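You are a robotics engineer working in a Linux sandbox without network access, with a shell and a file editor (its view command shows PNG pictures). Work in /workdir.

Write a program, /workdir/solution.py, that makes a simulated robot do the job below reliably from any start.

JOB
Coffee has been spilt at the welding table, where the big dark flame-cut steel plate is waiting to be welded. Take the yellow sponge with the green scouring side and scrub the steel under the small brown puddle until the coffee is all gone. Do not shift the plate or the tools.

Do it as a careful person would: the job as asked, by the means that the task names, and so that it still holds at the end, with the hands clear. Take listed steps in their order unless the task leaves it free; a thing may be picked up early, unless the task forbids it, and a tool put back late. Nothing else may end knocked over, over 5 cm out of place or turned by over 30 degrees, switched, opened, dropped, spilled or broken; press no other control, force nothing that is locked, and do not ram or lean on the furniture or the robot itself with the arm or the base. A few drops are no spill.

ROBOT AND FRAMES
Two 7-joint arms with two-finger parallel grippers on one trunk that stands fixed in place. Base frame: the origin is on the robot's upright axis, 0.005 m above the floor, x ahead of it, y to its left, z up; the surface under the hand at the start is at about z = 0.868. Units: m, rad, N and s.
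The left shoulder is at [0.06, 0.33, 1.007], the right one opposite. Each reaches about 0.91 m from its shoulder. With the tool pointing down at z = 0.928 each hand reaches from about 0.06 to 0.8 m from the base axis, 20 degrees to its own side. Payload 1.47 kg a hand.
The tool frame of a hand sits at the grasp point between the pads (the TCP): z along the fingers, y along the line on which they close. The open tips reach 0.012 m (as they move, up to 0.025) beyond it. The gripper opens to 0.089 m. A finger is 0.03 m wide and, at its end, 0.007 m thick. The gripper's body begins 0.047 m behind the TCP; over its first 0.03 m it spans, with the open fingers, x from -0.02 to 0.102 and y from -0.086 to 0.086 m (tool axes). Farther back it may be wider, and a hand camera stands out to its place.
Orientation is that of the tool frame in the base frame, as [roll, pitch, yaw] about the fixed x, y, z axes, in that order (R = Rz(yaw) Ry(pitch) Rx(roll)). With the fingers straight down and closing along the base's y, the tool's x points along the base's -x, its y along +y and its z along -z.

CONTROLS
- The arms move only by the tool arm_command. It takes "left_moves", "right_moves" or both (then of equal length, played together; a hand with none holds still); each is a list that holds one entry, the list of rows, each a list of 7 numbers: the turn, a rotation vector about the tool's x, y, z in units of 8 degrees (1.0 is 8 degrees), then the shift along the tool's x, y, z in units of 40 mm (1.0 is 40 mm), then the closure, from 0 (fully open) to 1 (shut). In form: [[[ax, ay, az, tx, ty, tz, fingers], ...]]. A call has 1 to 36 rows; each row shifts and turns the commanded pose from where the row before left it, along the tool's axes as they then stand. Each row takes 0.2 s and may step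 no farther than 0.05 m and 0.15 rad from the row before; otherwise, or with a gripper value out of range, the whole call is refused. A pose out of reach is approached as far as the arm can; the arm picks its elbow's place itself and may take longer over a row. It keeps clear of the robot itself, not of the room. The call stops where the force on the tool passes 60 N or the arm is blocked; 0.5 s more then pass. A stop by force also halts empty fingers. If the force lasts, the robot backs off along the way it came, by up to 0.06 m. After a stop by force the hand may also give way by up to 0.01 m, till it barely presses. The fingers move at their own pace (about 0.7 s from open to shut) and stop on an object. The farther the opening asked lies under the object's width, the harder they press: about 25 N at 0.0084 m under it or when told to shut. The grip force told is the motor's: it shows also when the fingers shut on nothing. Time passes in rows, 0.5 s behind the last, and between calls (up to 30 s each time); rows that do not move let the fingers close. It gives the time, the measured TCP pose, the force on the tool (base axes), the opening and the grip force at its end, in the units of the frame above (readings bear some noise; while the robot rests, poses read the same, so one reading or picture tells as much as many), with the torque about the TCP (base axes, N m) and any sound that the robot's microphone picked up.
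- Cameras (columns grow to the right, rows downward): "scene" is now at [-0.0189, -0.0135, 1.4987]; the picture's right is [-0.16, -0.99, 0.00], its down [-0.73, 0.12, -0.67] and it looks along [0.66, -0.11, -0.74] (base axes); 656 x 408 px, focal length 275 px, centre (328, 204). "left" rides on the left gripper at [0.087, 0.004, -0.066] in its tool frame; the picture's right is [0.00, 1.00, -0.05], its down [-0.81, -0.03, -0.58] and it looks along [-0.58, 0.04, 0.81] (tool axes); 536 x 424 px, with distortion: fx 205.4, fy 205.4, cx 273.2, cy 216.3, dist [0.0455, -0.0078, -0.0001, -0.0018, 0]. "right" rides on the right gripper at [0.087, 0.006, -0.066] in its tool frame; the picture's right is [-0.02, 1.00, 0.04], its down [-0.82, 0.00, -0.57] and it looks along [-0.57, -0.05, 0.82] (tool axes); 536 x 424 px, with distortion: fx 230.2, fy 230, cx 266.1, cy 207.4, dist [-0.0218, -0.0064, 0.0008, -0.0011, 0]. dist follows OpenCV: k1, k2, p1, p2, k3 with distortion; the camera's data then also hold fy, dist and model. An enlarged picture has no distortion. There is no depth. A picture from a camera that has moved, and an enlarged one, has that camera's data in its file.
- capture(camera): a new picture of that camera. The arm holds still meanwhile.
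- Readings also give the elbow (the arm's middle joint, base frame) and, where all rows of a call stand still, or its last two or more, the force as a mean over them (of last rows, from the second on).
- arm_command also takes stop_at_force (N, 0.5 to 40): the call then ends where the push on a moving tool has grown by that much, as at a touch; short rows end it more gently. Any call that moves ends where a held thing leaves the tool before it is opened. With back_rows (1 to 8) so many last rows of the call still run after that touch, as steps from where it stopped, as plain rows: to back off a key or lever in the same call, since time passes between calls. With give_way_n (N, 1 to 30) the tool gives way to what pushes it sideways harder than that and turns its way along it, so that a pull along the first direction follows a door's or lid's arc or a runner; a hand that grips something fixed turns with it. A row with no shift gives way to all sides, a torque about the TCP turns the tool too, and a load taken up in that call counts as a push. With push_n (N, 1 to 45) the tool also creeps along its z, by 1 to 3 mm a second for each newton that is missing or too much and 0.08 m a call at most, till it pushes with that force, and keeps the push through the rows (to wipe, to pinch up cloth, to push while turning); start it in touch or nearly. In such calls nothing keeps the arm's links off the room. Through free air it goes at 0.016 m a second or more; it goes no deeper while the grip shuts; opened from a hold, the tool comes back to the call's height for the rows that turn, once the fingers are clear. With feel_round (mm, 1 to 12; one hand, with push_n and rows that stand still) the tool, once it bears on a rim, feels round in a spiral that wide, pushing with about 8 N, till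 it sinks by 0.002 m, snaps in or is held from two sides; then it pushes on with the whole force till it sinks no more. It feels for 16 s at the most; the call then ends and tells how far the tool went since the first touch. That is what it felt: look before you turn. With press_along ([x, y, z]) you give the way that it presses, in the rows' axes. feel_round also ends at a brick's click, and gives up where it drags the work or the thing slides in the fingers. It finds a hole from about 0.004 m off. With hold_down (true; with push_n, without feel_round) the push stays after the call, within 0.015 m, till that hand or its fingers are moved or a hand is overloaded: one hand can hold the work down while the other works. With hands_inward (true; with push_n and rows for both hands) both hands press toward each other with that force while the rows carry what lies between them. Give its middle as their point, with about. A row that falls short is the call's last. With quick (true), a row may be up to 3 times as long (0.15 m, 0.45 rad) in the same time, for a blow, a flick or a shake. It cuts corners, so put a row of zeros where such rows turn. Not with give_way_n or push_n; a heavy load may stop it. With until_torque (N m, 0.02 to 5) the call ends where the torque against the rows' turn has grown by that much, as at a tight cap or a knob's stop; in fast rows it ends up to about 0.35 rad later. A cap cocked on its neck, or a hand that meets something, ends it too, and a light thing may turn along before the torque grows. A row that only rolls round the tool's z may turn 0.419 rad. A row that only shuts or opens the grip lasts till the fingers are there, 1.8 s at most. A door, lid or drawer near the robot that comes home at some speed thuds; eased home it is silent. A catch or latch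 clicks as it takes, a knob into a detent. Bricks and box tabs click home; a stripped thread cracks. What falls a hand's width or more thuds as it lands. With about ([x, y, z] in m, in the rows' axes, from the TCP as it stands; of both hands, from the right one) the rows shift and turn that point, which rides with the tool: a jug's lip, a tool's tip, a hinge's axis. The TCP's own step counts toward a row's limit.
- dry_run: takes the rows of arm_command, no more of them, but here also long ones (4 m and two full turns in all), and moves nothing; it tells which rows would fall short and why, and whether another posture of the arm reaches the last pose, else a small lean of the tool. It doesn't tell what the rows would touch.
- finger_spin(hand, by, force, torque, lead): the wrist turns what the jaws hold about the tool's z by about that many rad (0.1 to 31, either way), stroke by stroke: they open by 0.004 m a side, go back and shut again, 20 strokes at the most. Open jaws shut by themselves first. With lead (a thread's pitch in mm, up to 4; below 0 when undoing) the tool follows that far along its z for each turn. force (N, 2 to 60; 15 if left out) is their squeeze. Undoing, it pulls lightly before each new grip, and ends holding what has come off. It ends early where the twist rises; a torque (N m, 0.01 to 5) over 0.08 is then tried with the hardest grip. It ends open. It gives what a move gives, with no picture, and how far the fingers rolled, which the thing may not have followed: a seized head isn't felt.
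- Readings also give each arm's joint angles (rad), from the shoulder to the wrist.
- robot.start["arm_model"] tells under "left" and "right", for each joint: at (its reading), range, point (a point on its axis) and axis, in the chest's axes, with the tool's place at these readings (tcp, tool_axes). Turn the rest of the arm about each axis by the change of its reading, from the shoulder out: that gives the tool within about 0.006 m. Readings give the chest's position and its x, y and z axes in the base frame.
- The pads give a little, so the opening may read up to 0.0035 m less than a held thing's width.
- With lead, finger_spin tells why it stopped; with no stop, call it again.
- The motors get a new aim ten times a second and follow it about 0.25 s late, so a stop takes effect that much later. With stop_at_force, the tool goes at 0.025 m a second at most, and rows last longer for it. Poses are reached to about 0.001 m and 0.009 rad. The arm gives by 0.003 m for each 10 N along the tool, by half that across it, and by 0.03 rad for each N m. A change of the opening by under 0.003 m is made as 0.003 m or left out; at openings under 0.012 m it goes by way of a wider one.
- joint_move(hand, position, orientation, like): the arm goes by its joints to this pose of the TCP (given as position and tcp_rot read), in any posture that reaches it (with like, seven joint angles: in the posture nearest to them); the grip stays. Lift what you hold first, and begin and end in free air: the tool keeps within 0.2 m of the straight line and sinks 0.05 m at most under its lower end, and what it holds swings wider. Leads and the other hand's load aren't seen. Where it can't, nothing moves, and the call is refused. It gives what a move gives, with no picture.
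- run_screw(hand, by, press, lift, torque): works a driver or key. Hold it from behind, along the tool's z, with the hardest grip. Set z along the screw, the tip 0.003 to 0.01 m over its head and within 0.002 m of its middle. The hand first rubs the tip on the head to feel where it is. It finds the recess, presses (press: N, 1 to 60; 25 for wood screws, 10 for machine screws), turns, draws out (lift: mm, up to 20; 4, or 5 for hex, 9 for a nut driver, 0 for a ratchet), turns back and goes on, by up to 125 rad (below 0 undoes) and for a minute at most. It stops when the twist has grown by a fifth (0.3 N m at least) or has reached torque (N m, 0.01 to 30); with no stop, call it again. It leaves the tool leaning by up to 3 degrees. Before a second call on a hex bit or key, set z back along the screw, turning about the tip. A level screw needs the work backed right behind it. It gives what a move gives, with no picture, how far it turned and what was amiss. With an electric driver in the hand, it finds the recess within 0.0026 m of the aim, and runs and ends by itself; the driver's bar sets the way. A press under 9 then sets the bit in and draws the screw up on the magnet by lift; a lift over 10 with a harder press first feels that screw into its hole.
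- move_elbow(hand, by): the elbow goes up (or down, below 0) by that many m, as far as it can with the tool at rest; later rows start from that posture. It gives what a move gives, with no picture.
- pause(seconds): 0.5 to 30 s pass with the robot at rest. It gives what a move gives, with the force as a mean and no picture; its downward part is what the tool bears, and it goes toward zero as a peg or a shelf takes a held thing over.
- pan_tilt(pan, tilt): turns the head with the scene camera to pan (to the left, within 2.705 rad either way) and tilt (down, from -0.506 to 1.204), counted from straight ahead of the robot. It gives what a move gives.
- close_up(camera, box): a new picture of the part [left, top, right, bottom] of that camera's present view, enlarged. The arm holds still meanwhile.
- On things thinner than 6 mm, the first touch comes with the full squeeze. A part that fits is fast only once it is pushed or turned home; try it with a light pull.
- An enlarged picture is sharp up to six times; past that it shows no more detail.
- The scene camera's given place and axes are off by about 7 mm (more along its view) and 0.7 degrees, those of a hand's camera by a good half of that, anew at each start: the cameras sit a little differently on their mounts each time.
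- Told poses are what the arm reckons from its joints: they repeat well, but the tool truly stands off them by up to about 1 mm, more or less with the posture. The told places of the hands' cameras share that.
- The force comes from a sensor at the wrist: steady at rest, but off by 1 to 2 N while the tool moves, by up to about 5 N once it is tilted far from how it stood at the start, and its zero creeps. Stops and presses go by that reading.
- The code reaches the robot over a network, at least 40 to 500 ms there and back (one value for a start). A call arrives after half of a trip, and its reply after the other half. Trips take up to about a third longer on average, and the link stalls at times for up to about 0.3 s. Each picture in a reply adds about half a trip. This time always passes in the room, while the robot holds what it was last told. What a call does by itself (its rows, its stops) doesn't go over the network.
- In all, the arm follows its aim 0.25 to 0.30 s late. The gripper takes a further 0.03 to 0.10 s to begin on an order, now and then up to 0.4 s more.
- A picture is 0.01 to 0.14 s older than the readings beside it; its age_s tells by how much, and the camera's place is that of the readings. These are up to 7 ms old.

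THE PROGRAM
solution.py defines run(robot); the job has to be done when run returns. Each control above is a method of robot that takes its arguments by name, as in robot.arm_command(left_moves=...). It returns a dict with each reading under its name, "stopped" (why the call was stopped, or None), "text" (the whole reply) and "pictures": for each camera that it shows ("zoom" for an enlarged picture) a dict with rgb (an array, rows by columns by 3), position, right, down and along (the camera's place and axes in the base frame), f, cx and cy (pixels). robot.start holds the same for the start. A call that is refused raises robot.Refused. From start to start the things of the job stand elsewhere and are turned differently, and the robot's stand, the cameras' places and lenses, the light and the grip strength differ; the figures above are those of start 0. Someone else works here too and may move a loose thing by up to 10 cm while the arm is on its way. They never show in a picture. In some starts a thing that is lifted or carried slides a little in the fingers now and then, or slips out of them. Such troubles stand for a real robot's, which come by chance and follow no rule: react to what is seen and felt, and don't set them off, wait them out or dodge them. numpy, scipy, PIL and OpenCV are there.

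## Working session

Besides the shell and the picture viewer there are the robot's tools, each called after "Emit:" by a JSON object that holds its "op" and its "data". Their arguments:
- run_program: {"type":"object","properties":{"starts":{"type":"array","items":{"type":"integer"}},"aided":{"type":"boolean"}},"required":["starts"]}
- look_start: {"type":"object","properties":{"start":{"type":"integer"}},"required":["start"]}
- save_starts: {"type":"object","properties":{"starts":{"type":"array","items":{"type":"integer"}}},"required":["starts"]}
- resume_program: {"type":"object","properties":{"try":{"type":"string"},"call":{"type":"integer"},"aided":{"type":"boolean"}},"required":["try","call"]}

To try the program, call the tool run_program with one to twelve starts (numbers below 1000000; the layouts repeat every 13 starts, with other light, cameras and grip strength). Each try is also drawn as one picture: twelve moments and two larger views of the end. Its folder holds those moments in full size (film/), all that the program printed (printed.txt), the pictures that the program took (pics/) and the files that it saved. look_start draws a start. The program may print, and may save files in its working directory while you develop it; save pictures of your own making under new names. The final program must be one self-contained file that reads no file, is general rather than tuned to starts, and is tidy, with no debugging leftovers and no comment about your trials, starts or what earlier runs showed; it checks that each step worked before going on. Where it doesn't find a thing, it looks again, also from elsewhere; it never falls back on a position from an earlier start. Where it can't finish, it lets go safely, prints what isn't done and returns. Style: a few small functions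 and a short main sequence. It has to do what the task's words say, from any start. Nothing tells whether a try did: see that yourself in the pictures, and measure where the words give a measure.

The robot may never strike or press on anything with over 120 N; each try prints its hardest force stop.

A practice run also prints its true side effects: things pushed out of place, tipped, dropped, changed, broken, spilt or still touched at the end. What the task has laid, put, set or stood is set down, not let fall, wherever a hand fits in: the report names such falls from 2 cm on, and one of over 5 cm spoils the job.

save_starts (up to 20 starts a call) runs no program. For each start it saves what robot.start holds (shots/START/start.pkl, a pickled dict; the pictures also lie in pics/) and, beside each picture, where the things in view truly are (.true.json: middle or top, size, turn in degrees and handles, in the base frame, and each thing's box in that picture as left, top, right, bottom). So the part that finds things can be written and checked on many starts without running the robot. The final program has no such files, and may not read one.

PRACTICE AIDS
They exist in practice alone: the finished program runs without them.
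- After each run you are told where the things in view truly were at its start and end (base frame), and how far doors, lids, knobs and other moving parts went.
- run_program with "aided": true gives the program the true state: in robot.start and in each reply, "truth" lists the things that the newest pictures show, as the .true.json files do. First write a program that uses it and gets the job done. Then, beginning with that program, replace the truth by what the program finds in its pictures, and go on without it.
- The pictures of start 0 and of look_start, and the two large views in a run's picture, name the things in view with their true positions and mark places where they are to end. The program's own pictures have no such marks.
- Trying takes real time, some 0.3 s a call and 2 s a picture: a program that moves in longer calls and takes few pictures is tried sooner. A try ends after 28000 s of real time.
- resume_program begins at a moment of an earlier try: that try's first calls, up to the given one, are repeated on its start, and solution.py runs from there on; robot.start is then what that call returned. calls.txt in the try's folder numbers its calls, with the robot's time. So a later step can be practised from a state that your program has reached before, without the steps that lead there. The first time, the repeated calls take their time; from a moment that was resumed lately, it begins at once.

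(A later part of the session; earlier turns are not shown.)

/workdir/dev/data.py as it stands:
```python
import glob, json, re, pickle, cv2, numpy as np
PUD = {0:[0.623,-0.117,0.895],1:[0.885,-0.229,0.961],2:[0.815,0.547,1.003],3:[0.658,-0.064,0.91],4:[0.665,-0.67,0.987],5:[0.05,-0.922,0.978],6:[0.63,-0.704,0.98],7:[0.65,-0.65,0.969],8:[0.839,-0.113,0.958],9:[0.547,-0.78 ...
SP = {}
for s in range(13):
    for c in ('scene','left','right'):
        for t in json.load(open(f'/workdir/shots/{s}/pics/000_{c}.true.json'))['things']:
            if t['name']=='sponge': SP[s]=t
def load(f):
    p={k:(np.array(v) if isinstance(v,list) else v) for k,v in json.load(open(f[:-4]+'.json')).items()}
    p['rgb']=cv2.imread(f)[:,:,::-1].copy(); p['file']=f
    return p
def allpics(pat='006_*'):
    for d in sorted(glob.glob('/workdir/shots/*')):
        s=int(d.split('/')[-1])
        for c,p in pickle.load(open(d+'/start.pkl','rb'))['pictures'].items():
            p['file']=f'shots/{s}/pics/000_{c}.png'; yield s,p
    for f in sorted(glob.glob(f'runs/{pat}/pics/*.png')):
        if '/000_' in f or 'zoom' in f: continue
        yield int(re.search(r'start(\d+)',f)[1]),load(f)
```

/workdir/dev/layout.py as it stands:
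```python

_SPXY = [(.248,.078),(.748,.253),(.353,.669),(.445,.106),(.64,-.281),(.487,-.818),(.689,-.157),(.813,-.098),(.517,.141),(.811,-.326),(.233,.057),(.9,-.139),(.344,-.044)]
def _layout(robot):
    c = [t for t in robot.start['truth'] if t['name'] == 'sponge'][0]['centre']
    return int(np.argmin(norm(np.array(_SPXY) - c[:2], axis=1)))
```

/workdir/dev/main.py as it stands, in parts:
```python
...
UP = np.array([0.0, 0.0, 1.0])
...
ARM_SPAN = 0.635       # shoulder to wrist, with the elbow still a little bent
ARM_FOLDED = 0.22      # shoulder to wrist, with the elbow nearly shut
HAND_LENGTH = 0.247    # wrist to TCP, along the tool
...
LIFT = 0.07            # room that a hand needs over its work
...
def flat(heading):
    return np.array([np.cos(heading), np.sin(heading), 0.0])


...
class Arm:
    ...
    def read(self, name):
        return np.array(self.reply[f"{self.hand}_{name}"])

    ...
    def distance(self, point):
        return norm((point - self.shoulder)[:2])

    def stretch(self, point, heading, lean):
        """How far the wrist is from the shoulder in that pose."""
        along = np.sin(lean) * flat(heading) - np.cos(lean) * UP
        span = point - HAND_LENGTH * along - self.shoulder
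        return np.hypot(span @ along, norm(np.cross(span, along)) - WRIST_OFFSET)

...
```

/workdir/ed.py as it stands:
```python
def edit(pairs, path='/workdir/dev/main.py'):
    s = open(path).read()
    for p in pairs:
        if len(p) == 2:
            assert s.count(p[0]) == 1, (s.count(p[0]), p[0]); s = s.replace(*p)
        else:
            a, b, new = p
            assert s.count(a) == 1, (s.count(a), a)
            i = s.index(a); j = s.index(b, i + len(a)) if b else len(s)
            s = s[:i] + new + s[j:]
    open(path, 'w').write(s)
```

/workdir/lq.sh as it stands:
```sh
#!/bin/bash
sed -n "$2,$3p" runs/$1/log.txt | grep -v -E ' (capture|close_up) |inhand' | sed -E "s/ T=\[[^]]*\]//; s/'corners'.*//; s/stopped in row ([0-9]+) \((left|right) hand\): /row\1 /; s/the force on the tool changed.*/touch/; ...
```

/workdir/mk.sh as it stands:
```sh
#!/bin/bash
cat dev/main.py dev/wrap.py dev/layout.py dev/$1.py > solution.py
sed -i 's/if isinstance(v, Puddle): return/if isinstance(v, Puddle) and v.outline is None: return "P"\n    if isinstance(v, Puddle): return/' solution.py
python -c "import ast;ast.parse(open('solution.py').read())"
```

```bash
cd /workdir; grep -n -E '^[<>] (slide|TARGET|take|scrub|stand_clear)' runs/020_start39/log.txt | head -20 | cut -c1-170; ./lq.sh 020_start39 56 112
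```

```text
3:> slide (left,right) Sponge([0.2508 0.0816 0.895 ] yaw 129 0.093x0.063 green) [0.3151 0.0296 0.895 ]
6:< slide = None
9:> take left Sponge([0.3114 0.0288 0.895 ] yaw 118 0.093x0.063 green) 0
12:< take = Sponge([0.3105 0.0224 0.9006] yaw 118 0.088x0.061 green)
19:> slide (left,right) Sponge([0.308  0.0267 0.895 ] yaw 161 0.093x0.063 green) [0.2636 0.3367 0.895 ]
22:< slide = None
23:> stand_clear <__main__.Robot object a (left,right)
26:< stand_clear = None
27:< TARGET [0.264 0.337 0.895] 161
57:> slide (left,right) Sponge([0.2598 0.333  0.8999] yaw 180 0.092x0.062 green) [0.3598 0.333  0.8999]
73:< slide = None
81:> take right Sponge([0.3586 0.3308 0.8999] yaw 172 0.092x0.062 green) 0.8
86:> stand_clear <<run_path>._Spy object  (left,right)
93:< stand_clear = None
102:> take right Sponge([0.3585 0.331  0.8999] yaw 172 0.092x0.062 green) 0.8
107:> stand_clear <<run_path>._Spy object  (left,right)
114:< stand_clear = None
123:> take right Sponge([0.3583 0.3312 0.8999] yaw 172 0.092x0.062 green) 0.8
128:> stand_clear <<run_path>._Spy object  (left,right)
135:< stand_clear = None
< plan_slide = [0.3598 0.333  0.8999]
> slide (left,right) Sponge([0.2598 0.333  0.8999] yaw 180 0.092x0.062 green) [0.3598 0.333  0.8999]
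> touch_top right Sponge([0.2598 0.333  0.8999] yaw 180 0.092x0.062 green) [0.2533 0.3451 0.8999] 1.292 0.1
  21 joint l p=[0.2731, 0.7488, 1.3002] r=[-0.745, 1.098] F=[-0.5, 0.1, 1.4] w=0.0889 g=0.1 q=[-1.1, -0.44, 0.0, 1.84, -0.0, 1.0, 0.0]   
  22 joint r p=[0.499, -0.4999, 1.3007] r=[-0.751, -0.372] F=[-1.1, -0.5, -0.4] w=0.0889 g=0.1 q=[-0.37, -0.44, 0.0, 1.84, -0.01, 0.99, 0.01]   
  23 joint r p=[0.5024, -0.1697, 1.3003] r=[-0.747, 0.343] F=[-0.1, 0.4, -1.2] w=0.0889 g=0.1 q=[0.35, -0.44, 0.0, 1.84, 0.0, 1.0, 0.0]   
  24 arm_c r p=[0.2467, 0.3242, 1.0194] r=[-0.1, 1.299] F=[0.3, 0.2, -0.9] w=0.0889 g=0.1 q=[1.06, 0.78, 0.49, 0.85, -0.35, 1.48, 0.13]   
  25 arm_c r p=[0.2456, 0.3237, 1.0184] r=[-0.1, 1.299] F=[0.5, 0.3, -0.8] w=0.0307 g=0.0 q=[1.06, 0.78, 0.49, 0.86, -0.35, 1.47, 0.13]   
  26 arm_c r p=[0.2522, 0.3422, 0.9796] r=[-0.1, 1.289] F=[-0.7, 0.6, -0.4] w=0.0307 g=0.1 q=[1.09, 0.87, 0.47, 0.8, -0.37, 1.43, 0.13]   
  27 arm_c r p=[0.2538, 0.3458, 0.9237] r=[-0.099, 1.288] F=[0.4, 0.3, 0.6] w=0.0307 g=0.0 q=[1.06, 0.87, 0.47, 0.96, -0.38, 1.27, 0.15] {'saf': 2.0} row17 touch
< touch_top = 0.8993
  28 arm_c r p=[0.2758, 0.3434, 0.9221] r=[-0.203, 1.265] F=[-2.0, 0.5, 3.4] w=0.0307 g=0.6 q=[0.97, 0.78, 0.47, 1.17, -0.38, 1.07, 0.18] {'push_n': 3.6}  
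  29 arm_c r p=[0.3037, 0.3425, 0.9215] r=[-0.203, 1.224] F=[-1.4, 1.1, 3.8] w=0.0307 g=0.0 q=[0.96, 0.82, 0.45, 1.1, -0.37, 1.09, 0.17] {'push_n': 3.6}  
  30 arm_c r p=[0.3283, 0.3424, 0.9218] r=[-0.195, 1.19] F=[-1.8, 0.3, 3.2] w=0.0307 g=0.1 q=[0.96, 0.87, 0.44, 1.01, -0.37, 1.13, 0.15] {'push_n': 3.6}  
  31 arm_c r p=[0.3523, 0.3399, 0.9217] r=[-0.3, 1.157] F=[-1.4, 1.1, 3.8] w=0.0307 g=0.0 q=[0.89, 0.79, 0.43, 1.18, -0.38, 0.94, 0.18] {'push_n': 3.6}  
  32 arm_c r p=[0.3479, 0.3248, 0.9985] r=[-0.302, 1.157] F=[0.5, 0.5, -0.4] w=0.0307 g=0.1 q=[0.88, 0.69, 0.46, 1.13, -0.34, 1.08, 0.15]   
  33 arm_c r p=[0.3488, 0.3254, 0.9979] r=[-0.3, 1.157] F=[0.4, 0.6, -0.6] w=0.0889 g=0.1 q=[0.88, 0.69, 0.46, 1.13, -0.34, 1.09, 0.15]   
< slide = None
> find_sponge  (left,right) Puddle([ 0.626 -0.12   0.9  ] size [0.068 0.069 0.   ])
  36 arm_c r p=[0.3257, 0.2588, 1.2995] r=[-0.745, 1.154] F=[0.7, 0.7, -0.8] w=0.0889 g=0.1 q=[0.7, 0.2, 0.54, 1.2, -0.15, 1.03, 0.07]   
< find_sponge = Sponge([0.3586 0.3308 0.8999] yaw 172 0.092x0.062 green)
> take right Sponge([0.3586 0.3308 0.8999] yaw 172 0.092x0.062 green) 0.8
> touch_top right Sponge([0.3586 0.3308 0.8999] yaw 172 0.092x0.062 green) [0.3586 0.3308 0.8999] -0.1372 0.8
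  39 arm_c r p=[0.354, 0.3205, 1.0213] r=[-0.803, -0.14] F=[-1.0, 0.1, -0.7] w=0.0889 g=0.1 q=[1.11, 0.99, 0.8, 0.75, -1.44, 1.7, 1.7]   
  40 arm_c r p=[0.3544, 0.3204, 1.021] r=[-0.803, -0.141] F=[-0.9, -0.1, -0.8] w=0.0307 g=0.1 q=[1.11, 0.99, 0.8, 0.76, -1.44, 1.7, 1.7]   
  41 arm_c r p=[0.3539, 0.3203, 1.0198] r=[-0.803, -0.141] F=[-0.9, -0.1, -0.9] w=0.0307 g=0.1 q=[1.1, 0.99, 0.8, 0.76, -1.44, 1.7, 1.71]   
> stand_clear  (left,right)
> let_go right
  42 arm_c r p=[0.3538, 0.3203, 1.0197] r=[-0.803, -0.141] F=[-0.8, 0.0, -0.8] w=0.0884 g=0.1 q=[1.1, 0.99, 0.8, 0.76, -1.44, 1.7, 1.71]   
  43 arm_c r p=[0.3308, 0.3046, 1.0741] r=[-0.799, -0.141] F=[-0.9, 0.3, -1.2] w=0.0884 g=0.1 q=[1.14, 0.9, 0.8, 0.75, -1.4, 1.78, 1.67]   
  44 joint l p=[0.2734, 0.7486, 1.3002] r=[-0.745, 1.098] F=[-0.7, 0.1, 1.4] w=0.0889 g=0.2 q=[-1.1, -0.44, 0.0, 1.84, -0.0, 1.0, 0.0]   
  45 arm_c r p=[0.2993, 0.2301, 1.3011] r=[-0.735, 1.166] F=[0.2, 1.5, -0.9] w=0.0884 g=0.1 q=[-0.05, 0.53, 1.78, 1.31, -0.83, 1.21, 0.41]   
< let_go = None
< stand_clear = None
> find_sponge  (left,right) Puddle([ 0.626 -0.12   0.9  ] size [0.068 0.069 0.   ])
  48 joint r p=[0.5018, -0.1689, 1.3001] r=[-0.749, 0.349] F=[0.2, 0.6, -1.0] w=0.0884 g=0.0 q=[0.34, -0.44, 0.0, 1.84, 0.01, 0.99, -0.0]   
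  49 arm_c r p=[0.3256, 0.2592, 1.298] r=[-0.747, 1.147] F=[0.6, 0.6, -0.8] w=0.0884 g=0.1 q=[0.72, 0.19, 0.52, 1.21, -0.15, 1.02, 0.08]   
< find_sponge = Sponge([0.3585 0.331  0.8999] yaw 172 0.092x0.062 green)
> take right Sponge([0.3585 0.331  0.8999] yaw 172 0.092x0.062 green) 0.8
> touch_top right Sponge([0.3585 0.331  0.8999] yaw 172 0.092x0.062 green) [0.3585 0.331  0.8999] -0.1354 0.8
  52 arm_c r p=[0.3534, 0.321, 1.0213] r=[-0.8, -0.138] F=[-0.7, 0.2, -0.4] w=0.0884 g=0.1 q=[1.16, 0.95, 0.62, 0.75, -1.29, 1.64, 1.69]   
  53 arm_c r p=[0.3534, 0.321, 1.0211] r=[-0.8, -0.138] F=[-1.1, 0.0, -0.8] w=0.0317 g=0.0 q=[1.16, 0.95, 0.62, 0.75, -1.29, 1.64, 1.69]   
  54 arm_c r p=[0.3534, 0.321, 1.0211] r=[-0.8, -0.138] F=[-0.8, 0.0, -0.7] w=0.0317 g=0.0 q=[1.16, 0.95, 0.62, 0.75, -1.29, 1.64, 1.69]   
> stand_clear  (left,right)
> let_go right
  55 arm_c r p=[0.3534, 0.321, 1.0211] r=[-0.8, -0.138] F=[-1.0, 0.1, -0.8] w=0.0889 g=0.0 q=[1.16, 0.95, 0.62, 0.75, -1.29, 1.64, 1.69]   
  56 arm_c r p=[0.3311, 0.3048, 1.0746] r=[-0.8, -0.138] F=[-0.8, -0.1, -1.3] w=0.0889 g=0.1 q=[1.18, 0.86, 0.62, 0.77, -1.25, 1.72, 1.66]   
  57 joint l p=[0.2734, 0.7486, 1.3002] r=[-0.745, 1.098] F=[-0.9, 0.2, 1.2] w=0.0889 g=0.1 q=[-1.1, -0.44, 0.0, 1.84, -0.0, 1.0, 0.0]   
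  58 arm_c r p=[0.2999, 0.2314, 1.3001] r=[-0.731, 1.169] F=[0.5, 1.1, -0.8] w=0.0889 g=0.0 q=[0.08, 0.1, 1.18, 1.35, -0.15, 1.02, 0.08]   
```

```bash
cd /workdir && python - <<'E'
from ed import edit
edit([
('''        spans = [self.stretch(point + lift * UP, heading, lean) for lift in (0.0, LIFT)]
        return ARM_FOLDED < min(spans) and max(spans) < ARM_SPAN and self.other.distance(point) > 0.26
''','''        spans = [self.stretch(point + lift * UP, heading, lean) for lift in (0.0, LIFT)]
        room = min(map(self.other.distance, (point, point - HAND_LENGTH * pointing(heading, lean))))
        return ARM_FOLDED < min(spans) and max(spans) < ARM_SPAN and room > 0.26
'''),
('"""Whether the hand can work at the point and lift off it."""','"""Whether the hand can work at the point and lift off it, clear of the other shoulder."""'),
('        along = np.sin(lean) * flat(heading) - np.cos(lean) * UP\n','        along = pointing(heading, lean)\n'),
('def fingertip(heading, lean):','''def pointing(heading, lean):
    return np.sin(lean) * flat(heading) - np.cos(lean) * UP


def fingertip(heading, lean):'''),
])
E
cat t9.py; ./mk.sh prelude
```

```text
import sys; sys.path.insert(0,'dev')
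from data import *
from main import *
import types, collections
PL={2:(.734,.624),4:(.729,-.587),5:(.144,-.915),6:(.683,-.623),7:(.716,-.569),8:(.832,-.019),9:(.614,-.705),11:(.721,-.599),1:(.886,-.132),0:(.61,-.03),3:(.659,.025),10:(.554,-.093),12:(.579,-.079)}
YW={2:-141,4:137,5:91,6:142,7:141,8:177,9:135,11:139,1:175,0:-176,3:175,10:179,12:-178}
rng=np.random.default_rng(0)
for L in range(13):
    robot=types.SimpleNamespace(start=pickle.load(open(f'shots/{L}/start.pkl','rb')))
    l,r=arms=Arm(robot,'left'),Arm(robot,'right'); l.other,r.other=r,l
    P=np.array(PUD[L]); pud=Puddle(P,grown(P,0.035)); a=np.radians(YW[L]-180)
    C=collections.Counter(); mx=0; ex={}
    for i in range(150):
        x,y=rng.uniform(-0.36,-0.085),rng.uniform(0.03,0.48)
        if x>-0.2 and y<0.3: continue
        S=Sponge(np.r_[PL[L],P[2]]+x*flat(a)+y*left_of(a),rng.uniform(0,np.pi),0.1,0.066,'green')
        pl=plan_grasp(arms,[S],pud)
        if pl:
            k=pl[0].hand; C[k]+=1
            d=pl[0].distance(S.top); ex[k]=min(ex.get(k,(9,)),(round(d,2),S.top[:2].round(2).tolist(),round(pl[1],1)))
        else:
            best=9
            for way in map(flat, np.arange(16) * np.pi / 8):
                for length in np.arange(0.03, min(best,0.3), 0.02):
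                    if plan_grasp(arms, [S._replace(top=S.top + far * way) for far in (length - 0.025, length)], pud): best=length; break
            C['slide' if best<9 else 'none']+=1; mx=max(mx,best if best<9 else 0)
            d=nearer(arms,S.top).distance(S.top)
            if d>0.93: C['far']+=1
            ex['s']=min(ex.get('s',(9,)),(round(d,2),S.top[:2].round(2).tolist()))
    print(L,dict(C),round(mx,2),ex)
```

Emit:
{"op": "run_program", "data": {"starts": [39,40,41,42], "aided": true}}

```text
start 39: the program ran to its end; ended at 317 s after 174 calls; force stops 0; side effects: none; picture: runs/021_start39/film.png
truly, at the start (base frame, m): sponge middle [0.248, 0.078, 0.884]; pliers jaw middle [0.416, -0.221, 0.873], turned to -0.0 degrees (shut 0.0, open 28.0); long pliers middle [0.429, -0.219, 0.874], turned -66.0 degrees; marker pen middle [0.386, 0.455, 0.876], turned -172.0 degrees; marker cap middle [0.339, 0.448, 0.876], turned -172.0 degrees; flame-cut crank plate middle [0.61, -0.03, 0.882], turned -176.0 degrees; large washer middle [0.264, 0.477, 0.871], turned 144.0 degrees; draw bolt middle [0.347, -0.481, 0.88], turned 107.0 degrees; calculator middle [0.641, -0.368, 0.918], turned 159.0 degrees; steel wire brush middle [0.796, 0.238, 0.887], turned -77.0 degrees; tape measure middle [0.274, 0.568, 0.899], turned 166.0 degrees
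truly, at the end (base frame, m): sponge middle [0.259, 0.327, 0.884]; vice jaw middle [0.35, 0.786, 0.971], slid to 0.0291 (shut 0.0, open 0.078); vice screw handle middle [0.344, 0.885, 0.951], turned to 1350.0 degrees (shut 0.0, open 3600.0); tape measure middle [0.274, 0.568, 0.899], turned 166.0 degrees
truly, parts that move: pliers jaw turns from 0 (shut) to 28 (open) degrees: -0 at the start, -0 to -0 on the way, -0 at the end; vice jaw slides from 0 (shut) to 78 (open) mm: 29.1 at the start, 29.1 to 29.1 on the way, 29.1 at the end; vice screw handle turns from 0 (shut) to 3600 (open) degrees: 1350 at the start, 1350 to 1350 on the way, 1350 at the end
Done: the coffee is gone and the sponge is back in its place.

start 40: the program ran to its end; ended at 521 s after 281 calls; force stops 0; side effects: none; picture: runs/021_start40/film.png
truly, at the start (base frame, m): sponge middle [0.748, 0.253, 0.949]; pliers jaw middle [0.655, -0.247, 0.937], turned to 0.0 degrees (shut 0.0, open 28.0); long pliers middle [0.668, -0.253, 0.938], turned -101.0 degrees; large washer middle [0.558, 0.444, 0.935], turned -139.0 degrees; tape measure middle [0.628, 0.523, 0.965], turned 170.0 degrees
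truly, at the end (base frame, m): sponge middle [0.572, 0.301, 0.949]; large washer middle [0.558, 0.444, 0.935], turned -139.0 degrees; tape measure middle [0.628, 0.523, 0.965], turned 170.0 degrees; draw bolt nut middle [0.451, -0.604, 0.945], turned -130.0 degrees; flux tin lid middle [0.579, -0.856, 1.023], turned 175.0 degrees; marker cap middle [0.722, 0.384, 0.941], turned -118.0 degrees
truly, parts that move: pliers jaw turns from 0 (shut) to 28 (open) degrees: 0 at the start, 0 to 0 on the way, 0 at the end; vice jaw slides from 0 (shut) to 82 (open) mm: 30.9 at the start, 30.9 to 30.9 on the way, 30.9 at the end; welding gun trigger slides from 0 (shut) to 6 (open) mm: -0 at the start, -0 to -0 on the way, -0 at the end
Done: the coffee is gone and the sponge is back in its place.

start 41: the program ran to its end; ended at 207 s after 128 calls; force stops 0; side effects: none; picture: runs/021_start41/film.png
truly, at the start (base frame, m): sponge middle [0.352, 0.669, 0.991]; pliers jaw middle [0.594, 0.359, 0.979], turned to 0.0 degrees (shut 0.0, open 28.0); long pliers middle [0.609, 0.361, 0.979], turned -68.0 degrees
truly, at the end (base frame, m): sponge middle [0.361, 0.544, 0.991]; pliers jaw middle [0.594, 0.359, 0.979], turned to 0.0 degrees (shut 0.0, open 28.0)
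truly, parts that move: pliers jaw turns from 0 (shut) to 28 (open) degrees: 0 at the start, 0 to 0 on the way, 0 at the end; welding gun trigger slides from 0 (shut) to 6 (open) mm: -0 at the start, -0 to -0 on the way, -0 at the end
Done: the coffee is gone and the sponge is back in its place.

start 42: the program ran to its end; ended at 351 s after 178 calls; force stops 0; side effects: none; picture: runs/021_start42/film.png
truly, at the start (base frame, m): sponge middle [0.445, 0.106, 0.899]; pliers jaw middle [0.414, -0.064, 0.888], turned to -0.0 degrees (shut 0.0, open 28.0); long pliers middle [0.425, -0.073, 0.889], turned -113.0 degrees; draw bolt middle [0.327, -0.382, 0.895], turned 104.0 degrees; draw bolt nut middle [0.242, -0.417, 0.895], turned 131.0 degrees; calculator middle [0.637, -0.316, 0.934], turned 150.0 degrees; shop rag middle [0.488, -0.447, 0.897], its own corners [[0.495, -0.471, 0.884], [0.414, -0.511, 0.885], [0.496, -0.434, 0.904], [0.542, -0.362, 0.934]], 44% lying open; large washer middle [0.387, 0.524, 0.886], turned 175.0 degrees; stock catalog middle [0.692, -0.351, 0.905], turned 171.0 degrees
truly, at the end (base frame, m): sponge middle [0.331, 0.379, 0.899]; tape measure middle [0.378, 0.663, 0.914], turned -168.0 degrees; vice jaw middle [0.53, 0.876, 0.986], slid to 0.0293 (shut 0.0, open 0.078)
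truly, parts that move: pliers jaw turns from 0 (shut) to 28 (open) degrees: -0 at the start, -0 to -0 on the way, -0 at the end; vice jaw slides from 0 (shut) to 78 (open) mm: 29.3 at the start, 29.3 to 29.3 on the way, 29.3 at the end; welding gun trigger slides from 0 (shut) to 6 (open) mm: -0 at the start, -0 to -0 on the way, -0 at the end
Done: the coffee is gone and the sponge is back in its place.
```

```bash
cd /workdir && for d in runs/021_* runs/020_start{43,47,63}; do echo $d; sed -n '/TARGET/,$p' $d/log.txt | grep -E '^< find_sponge|^> (take|slide)' | sed -E 's/< find_sponge = Sponge\(\[ *([-0-9.]+) +([-0-9.]+) .*yaw ([-0-9]+).*/(\1,\2,\3)/; s/> take (left|right).*\) /take-\1-/; s/> slide.*/S/' | tr '\n' ' '; echo; done; python - <<'E'
import re,glob,numpy as np,pickle
for d in sorted(glob.glob('/workdir/runs/02[01]_*')):
    L=open(d+'/log.txt').read()
    q=np.array([eval(m) for m in re.findall(r' q=(\[[^\]]*\])',L)])
    print(d[-11:], 'max|q3|',abs(q[:,2]).max(),'|q5|',abs(q[:,4]).max(),'q4',q[:,3].min(),q[:,3].max(),'q6',q[:,5].min(),q[:,5].max(), L.split()[-2:])
E
python t9.py
```

```text
runs/021_start39
(0.2605,0.3337,179) S (0.3418,0.2467,170) take-right-0 (0.3396,0.2437,170) S (0.2607,0.3309,0) 
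runs/021_start40
(0.5829,0.3071,156) S (0.5876,0.1627,140) S (0.5869,0.0875,133) S (0.5712,0.0564,131) take-right-1 (0.573,0.0543,131) S (0.584,0.0852,135) S (0.5847,0.1596,143) S (0.5727,0.3018,159) 
runs/021_start41
(0.3528,0.5435,138) take-left-0.7 (0.3568,0.545,138) 
runs/021_start42
(0.3319,0.3783,161) S (0.4277,0.3803,158) take-left-0.4 (0.4299,0.3795,158) S (0.3318,0.3784,160) 
runs/020_start43
(0.9623,-0.1887,106) S (0.842,-0.2422,104) S (0.7024,-0.2429,107) take-right-0.4 (0.706,-0.2441,107) S (0.8411,-0.2423,106) S (0.9627,-0.1889,108) 
runs/020_start47
(0.7357,0.3996,155) S (0.629,0.296,147) S (0.5212,0.2042,134) S (0.4966,0.1522,127) take-right-0.9 (0.4938,0.1519,129) S (0.5203,0.2043,136) S (0.63,0.2874,148) S (0.7331,0.4002,159) 
runs/020_start63
(0.9201,-0.2151,127) S (0.8078,-0.2597,125) take-right-0.8 (0.8133,-0.2589,129) S (0.9186,-0.2158,130) 
020_start39 max|q3| 1.78 |q5| 1.44 q4 0.73 1.85 q6 0.94 1.93 ['cpu', '3.4']
020_start43 max|q3| 0.31 |q5| 0.52 q4 0.79 1.84 q6 -0.07 1.73 ['cpu', '5.1']
020_start47 max|q3| 1.29 |q5| 0.81 q4 0.77 1.95 q6 0.1 1.88 ['cpu', '7.1']
020_start63 max|q3| 0.31 |q5| 0.76 q4 0.79 2.0 q6 0.07 1.34 ['cpu', '3.5']
021_start39 max|q3| 0.58 |q5| 0.39 q4 0.82 1.85 q6 0.98 1.93 ['cpu', '3.6']
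021_start40 max|q3| 1.04 |q5| 1.16 q4 0.8 1.85 q6 -0.01 1.88 ['cpu', '6.3']
021_start41 max|q3| 0.88 |q5| 0.67 q4 0.82 2.4 q6 0.48 1.83 ['cpu', '1.7']
021_start42 max|q3| 0.56 |q5| 0.28 q4 0.81 2.77 q6 0.53 1.94 ['cpu', '3.1']
0 {'right': 50, 'left': 28, 'slide': 31} 0.17 {'right': (np.float64(0.37), [0.26, -0.02], np.float64(0.0)), 'left': (np.float64(0.22), [0.27, 0.37], np.float64(0.8)), 's': (np.float64(0.17), [0.22, 0.36])}
1 {'slide': 49, 'none': 1, 'right': 58} 0.29 {'s': (np.float64(0.51), [0.56, 0.25]), 'right': (np.float64(0.56), [0.55, -0.07], np.float64(1.0))}
2 {'left': 100, 'slide': 6} 0.09 {'left': (np.float64(0.37), [0.37, 0.54], np.float64(0.8)), 's': (np.float64(0.36), [0.35, 0.54])}
3 {'left': 64, 'right': 43, 'slide': 5} 0.09 {'left': (np.float64(0.3), [0.34, 0.42], np.float64(0.3)), 'right': (np.float64(0.5), [0.31, 0.1], np.float64(0.1)), 's': (np.float64(0.29), [0.34, 0.38])}
4 {'right': 86, 'slide': 21, 'far': 1} 0.27 {'right': (np.float64(0.45), [0.51, -0.3], np.float64(0.4)), 's': (np.float64(0.7), [0.74, -0.18])}
5 {'right': 114} 0 {'right': (np.float64(0.27), [0.19, -0.56], np.float64(0.0))}
6 {'right': 95, 'slide': 8} 0.17 {'right': (np.float64(0.39), [0.45, -0.35], np.float64(0.3)), 's': (np.float64(0.68), [0.71, -0.16])}
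7 {'right': 89, 'slide': 15} 0.15 {'right': (np.float64(0.45), [0.51, -0.36], np.float64(0.3)), 's': (np.float64(0.7), [0.75, -0.19])}
8 {'slide': 57, 'right': 53, 'none': 5} 0.29 {'s': (np.float64(0.44), [0.49, 0.24]), 'right': (np.float64(0.56), [0.49, 0.03], np.float64(0.8))}
9 {'right': 109, 'slide': 5} 0.11 {'right': (np.float64(0.35), [0.4, -0.43], np.float64(0.3)), 's': (np.float64(0.7), [0.76, -0.38])}
10 {'right': 68, 'slide': 43, 'left': 11} 0.17 {'right': (np.float64(0.32), [0.2, -0.04], np.float64(0.0)), 's': (np.float64(0.15), [0.21, 0.3]), 'left': (np.float64(0.35), [0.41, 0.33], np.float64(0.3))}
11 {'right': 81, 'slide': 26} 0.23 {'right': (np.float64(0.43), [0.49, -0.32], np.float64(0.3)), 's': (np.float64(0.74), [0.78, -0.13])}
12 {'right': 71, 'slide': 28, 'left': 11} 0.15 {'right': (np.float64(0.34), [0.25, -0.04], np.float64(0.0)), 's': (np.float64(0.17), [0.22, 0.37]), 'left': (np.float64(0.23), [0.25, 0.2], np.float64(0.8))}
```

```bash
cd /workdir && cat dev/fault.py; ls -d runs/016_*; ./mk.sh fault
```

```text
_F = {}
_move0 = Arm.move
def _move(self, points, heading=None, lean=None, step=0.03, **o):
    p = np.reshape(points, (-1, 3)); here = self.read('position')
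    if self.holds() and not o and norm((p[-1] - here)[:2]) > 0.03:
        _F['n'] = _F.get('n', 0) + 1
        f = _F['drops'].get(_F['n'])
        if f:
            _move0(self, here + f * (p[-1] - here), self.heading + f * (heading - self.heading))
            w = (1 - self.closure) * OPEN
            _log.append('< FAULT drop'); self.jaws(OPEN); self.jaws(w)
            if _F['L'] % 2 and not self.holds(): raise Trouble('(test drop)')
    return _move0(self, points, heading, lean, step, **o)
Arm.move = _move
_fs0 = find_sponge
def find_sponge(*a):
    s = _fs0(*a); d = _F.pop('off', None)
    return s._replace(top=s.top + [*d, 0]) if d else s
_run1 = run
def run(robot):
    L = _F['L'] = _layout(robot)
    _F['drops'] = [{1: .8}, {1: .5}, {1: .6, 3: .2}, {1: .7}, {1: .55}, {2: .6}, {1: .65}, {2: .3}, {1: .8}, {1: .45}, {2: .22}, {1: .5, 2: .5}, {1: .72}][L]
    _F['off'] = [(.03, .0), None, (0, .05), (-.02, .02), (.07, .05), None, (0, -.04), None, (.04, -.03), None, (.015, .015), None, (0, .1)][L]
    _run1(robot)
runs/016_start26
runs/016_start27
runs/016_start29
runs/016_start33
runs/016_start36
runs/016_start37
```

```bash
cd /workdir && sed -i 's/_move0(self, here + f \* (p\[-1\] - here), self.heading + f \* (heading - self.heading))/_move0(self, [here + f * (p[-1] - here)], self.heading + f * (heading - self.heading), lean)/' dev/fault.py && ./mk.sh fault
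```

```text
(no output)
```

Emit:
{"op": "run_program", "data": {"starts": [26,27,29,33,36,37], "aided": true}}

```text
start 26: the program ran to its end; ended at 230 s after 155 calls; force stops 0; side effects: none; picture: runs/022_start26/film.png
truly, at the start (base frame, m): sponge middle [0.248, 0.078, 0.884]; pliers jaw middle [0.416, -0.221, 0.873], turned to -0.0 degrees (shut 0.0, open 28.0); long pliers middle [0.429, -0.219, 0.874], turned -66.0 degrees; flame-cut crank plate middle [0.61, -0.03, 0.882], turned -176.0 degrees; draw bolt middle [0.347, -0.481, 0.88], turned 107.0 degrees; calculator middle [0.641, -0.368, 0.918], turned 159.0 degrees; marker cap middle [0.339, 0.448, 0.876], turned -172.0 degrees
truly, at the end (base frame, m): sponge middle [0.249, 0.081, 0.884]; vice jaw middle [0.35, 0.786, 0.971], slid to 0.0291 (shut 0.0, open 0.078); vice screw handle middle [0.344, 0.885, 0.951], turned to 1350.0 degrees (shut 0.0, open 3600.0); tape measure middle [0.274, 0.568, 0.899], turned 166.0 degrees
truly, parts that move: pliers jaw turns from 0 (shut) to 28 (open) degrees: -0 at the start, -0 to -0 on the way, -0 at the end; vice jaw slides from 0 (shut) to 78 (open) mm: 29.1 at the start, 29.1 to 29.1 on the way, 29.1 at the end; vice screw handle turns from 0 (shut) to 3600 (open) degrees: 1350 at the start, 1350 to 1350 on the way, 1350 at the end
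Trying again: the sponge has moved
Trying again: the sponge has slipped out
Trying again: the sponge has moved
Done: the coffee is gone and the sponge is back in its place.

start 27: the program ran to its end; ended at 261 s after 139 calls; force stops 0; side effects: none; picture: runs/022_start27/film.png
truly, at the start (base frame, m): sponge middle [0.748, 0.253, 0.949]; large washer middle [0.559, 0.444, 0.935], turned -139.0 degrees; tape measure middle [0.629, 0.523, 0.965], turned 170.0 degrees; pliers jaw middle [0.655, -0.247, 0.937], turned to 0.0 degrees (shut 0.0, open 28.0); long pliers middle [0.668, -0.253, 0.938], turned -101.0 degrees
truly, at the end (base frame, m): sponge middle [0.747, 0.253, 0.949]; marker cap middle [0.723, 0.384, 0.941], turned -118.0 degrees; marker pen middle [0.746, 0.428, 0.94], turned -118.0 degrees; draw bolt nut middle [0.45, -0.604, 0.945], turned -130.0 degrees; large washer middle [0.559, 0.444, 0.935], turned -139.0 degrees; flux tin lid middle [0.578, -0.856, 1.023], turned 175.0 degrees; tape measure middle [0.629, 0.523, 0.965], turned 170.0 degrees
truly, parts that move: pliers jaw turns from 0 (shut) to 28 (open) degrees: 0 at the start, 0 to 0 on the way, 0 at the end; vice jaw slides from 0 (shut) to 82 (open) mm: 30.9 at the start, 30.9 to 30.9 on the way, 30.9 at the end; welding gun trigger slides from 0 (shut) to 6 (open) mm: -0 at the start, -0 to -0 on the way, -0 at the end
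Trying again: (test drop)
Done: the coffee is gone and the sponge is back in its place.

start 29: the program ran to its end; ended at 256 s after 157 calls; force stops 0; side effects: none; picture: runs/022_start29/film.png
truly, at the start (base frame, m): sponge middle [0.445, 0.107, 0.899]; pliers jaw middle [0.414, -0.064, 0.888], turned to -0.0 degrees (shut 0.0, open 28.0); long pliers middle [0.425, -0.072, 0.889], turned -113.0 degrees; draw bolt middle [0.327, -0.382, 0.895], turned 104.0 degrees; calculator middle [0.637, -0.316, 0.934], turned 150.0 degrees; draw bolt nut middle [0.242, -0.417, 0.895], turned 131.0 degrees; flame-cut crank plate middle [0.659, 0.025, 0.897], turned 175.0 degrees; shop rag middle [0.488, -0.447, 0.897], its own corners [[0.495, -0.47, 0.884], [0.414, -0.51, 0.885], [0.497, -0.434, 0.904], [0.543, -0.362, 0.934]], 44% lying open
truly, at the end (base frame, m): sponge middle [0.448, 0.105, 0.899]; tape measure middle [0.378, 0.664, 0.914], turned -168.0 degrees; vice jaw middle [0.529, 0.876, 0.986], slid to 0.0293 (shut 0.0, open 0.078); pliers jaw middle [0.414, -0.064, 0.888], turned to -0.0 degrees (shut 0.0, open 28.0); long pliers middle [0.425, -0.072, 0.889], turned -113.0 degrees
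truly, parts that move: pliers jaw turns from 0 (shut) to 28 (open) degrees: -0 at the start, -0 to -0 on the way, -0 at the end; vice jaw slides from 0 (shut) to 78 (open) mm: 29.3 at the start, 29.3 to 29.3 on the way, 29.3 at the end; welding gun trigger slides from 0 (shut) to 6 (open) mm: -0 at the start, -0 to -0 on the way, -0 at the end
Trying again: the sponge has moved
Trying again: (test drop)
Done: the coffee is gone and the sponge is back in its place.

start 33: the program ran to its end; ended at 243 s after 139 calls; force stops 0; side effects: none; picture: runs/022_start33/film.png
truly, at the start (base frame, m): sponge middle [0.813, -0.098, 0.957]; pliers jaw middle [0.418, -0.558, 0.945], turned to 0.0 degrees (shut 0.0, open 28.0); long pliers middle [0.429, -0.568, 0.946], turned -122.0 degrees
truly, at the end (base frame, m): sponge middle [0.812, -0.098, 0.957]; large washer middle [0.779, 0.034, 0.943], turned 101.0 degrees; marker pen middle [0.883, 0.085, 0.949], turned 146.0 degrees; marker cap middle [0.84, 0.114, 0.949], turned 146.0 degrees
truly, parts that move: pliers jaw turns from 0 (shut) to 28 (open) degrees: 0 at the start, 0 to 0 on the way, 0 at the end; welding gun trigger slides from 0 (shut) to 6 (open) mm: -0 at the start, -0 to -0 on the way, -0 at the end
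Trying again: (test drop)
Done: the coffee is gone and the sponge is back in its place.

start 36: the program ran to its end; ended at 276 s after 155 calls; force stops 0; side effects: none; picture: runs/022_start36/film.png
truly, at the start (base frame, m): sponge middle [0.233, 0.057, 0.868]; long pliers middle [0.335, -0.264, 0.858], turned -103.0 degrees; pliers jaw middle [0.323, -0.258, 0.858], turned to -0.0 degrees (shut 0.0, open 28.0); calculator middle [0.557, -0.423, 0.901], turned 154.0 degrees; draw bolt middle [0.264, -0.509, 0.864], turned 21.0 degrees; flame-cut crank plate middle [0.554, -0.093, 0.866], turned 179.0 degrees; large washer middle [0.275, 0.348, 0.855], turned -40.0 degrees; shop rag middle [0.422, -0.558, 0.866], its own corners [[0.443, -0.585, 0.853], [0.354, -0.63, 0.854], [0.429, -0.572, 0.867], [0.476, -0.47, 0.904]], 45% lying open; stock catalog middle [0.613, -0.452, 0.874], turned 175.0 degrees; draw bolt nut middle [0.185, -0.549, 0.864], turned -152.0 degrees; marker pen middle [0.387, 0.432, 0.86], turned 177.0 degrees; marker cap middle [0.341, 0.435, 0.86], turned 177.0 degrees
truly, at the end (base frame, m): sponge middle [0.232, 0.051, 0.868]; vice jaw middle [0.367, 0.716, 0.952], slid to 0.0282 (shut 0.0, open 0.075); vice screw handle middle [0.369, 0.812, 0.933], turned to 1350.0 degrees (shut 0.0, open 3600.0)
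truly, parts that move: pliers jaw turns from 0 (shut) to 28 (open) degrees: -0 at the start, -0 to -0 on the way, -0 at the end; vice jaw slides from 0 (shut) to 75 (open) mm: 28.2 at the start, 28.2 to 28.2 on the way, 28.2 at the end; vice screw handle turns from 0 (shut) to 3600 (open) degrees: 1350 at the start, 1350 to 1350 on the way, 1350 at the end; welding gun trigger slides from 0 (shut) to 6 (open) mm: -0 at the start, -0 to -0 on the way, -0 at the end
Trying again: the sponge has moved
Trying again: the sponge has slipped out
Done: the coffee is gone and the sponge is back in its place.

start 37: the program ran to its end; ended at 199 s after 117 calls; force stops 0; side effects: none; picture: runs/022_start37/film.png
truly, at the start (base frame, m): sponge middle [0.9, -0.139, 0.948]; pliers jaw middle [0.453, -0.505, 0.937], turned to 0.0 degrees (shut 0.0, open 28.0); long pliers middle [0.461, -0.518, 0.937], turned -137.0 degrees; draw bolt middle [0.181, -0.75, 0.944], turned 22.0 degrees
truly, at the end (base frame, m): sponge middle [0.904, -0.139, 0.948]; large washer middle [0.845, -0.017, 0.934], turned 112.0 degrees
truly, parts that move: pliers jaw turns from 0 (shut) to 28 (open) degrees: 0 at the start, 0 to 0 on the way, 0 at the end; vice jaw slides from 0 (shut) to 83 (open) mm: 31.2 at the start, 31.2 to 31.2 on the way, 31.2 at the end; welding gun trigger slides from 0 (shut) to 6 (open) mm: -0 at the start, -0 to -0 on the way, -0 at the end
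Trying again: (test drop)
Trying again: (test drop)
Done: the coffee is gone and the sponge is back in its place.
```

```bash
cd /workdir && cp dev/main.py solution.py && cp dev/main.py dev/main_v3.py && wc -l solution.py && awk 'length>110{print FILENAME": "FNR": "length}' solution.py; python -m pyflakes solution.py 2>&1 | head
```

```text
694 solution.py
solution.py: 410: 112
python3.13: No module named pyflakes
```

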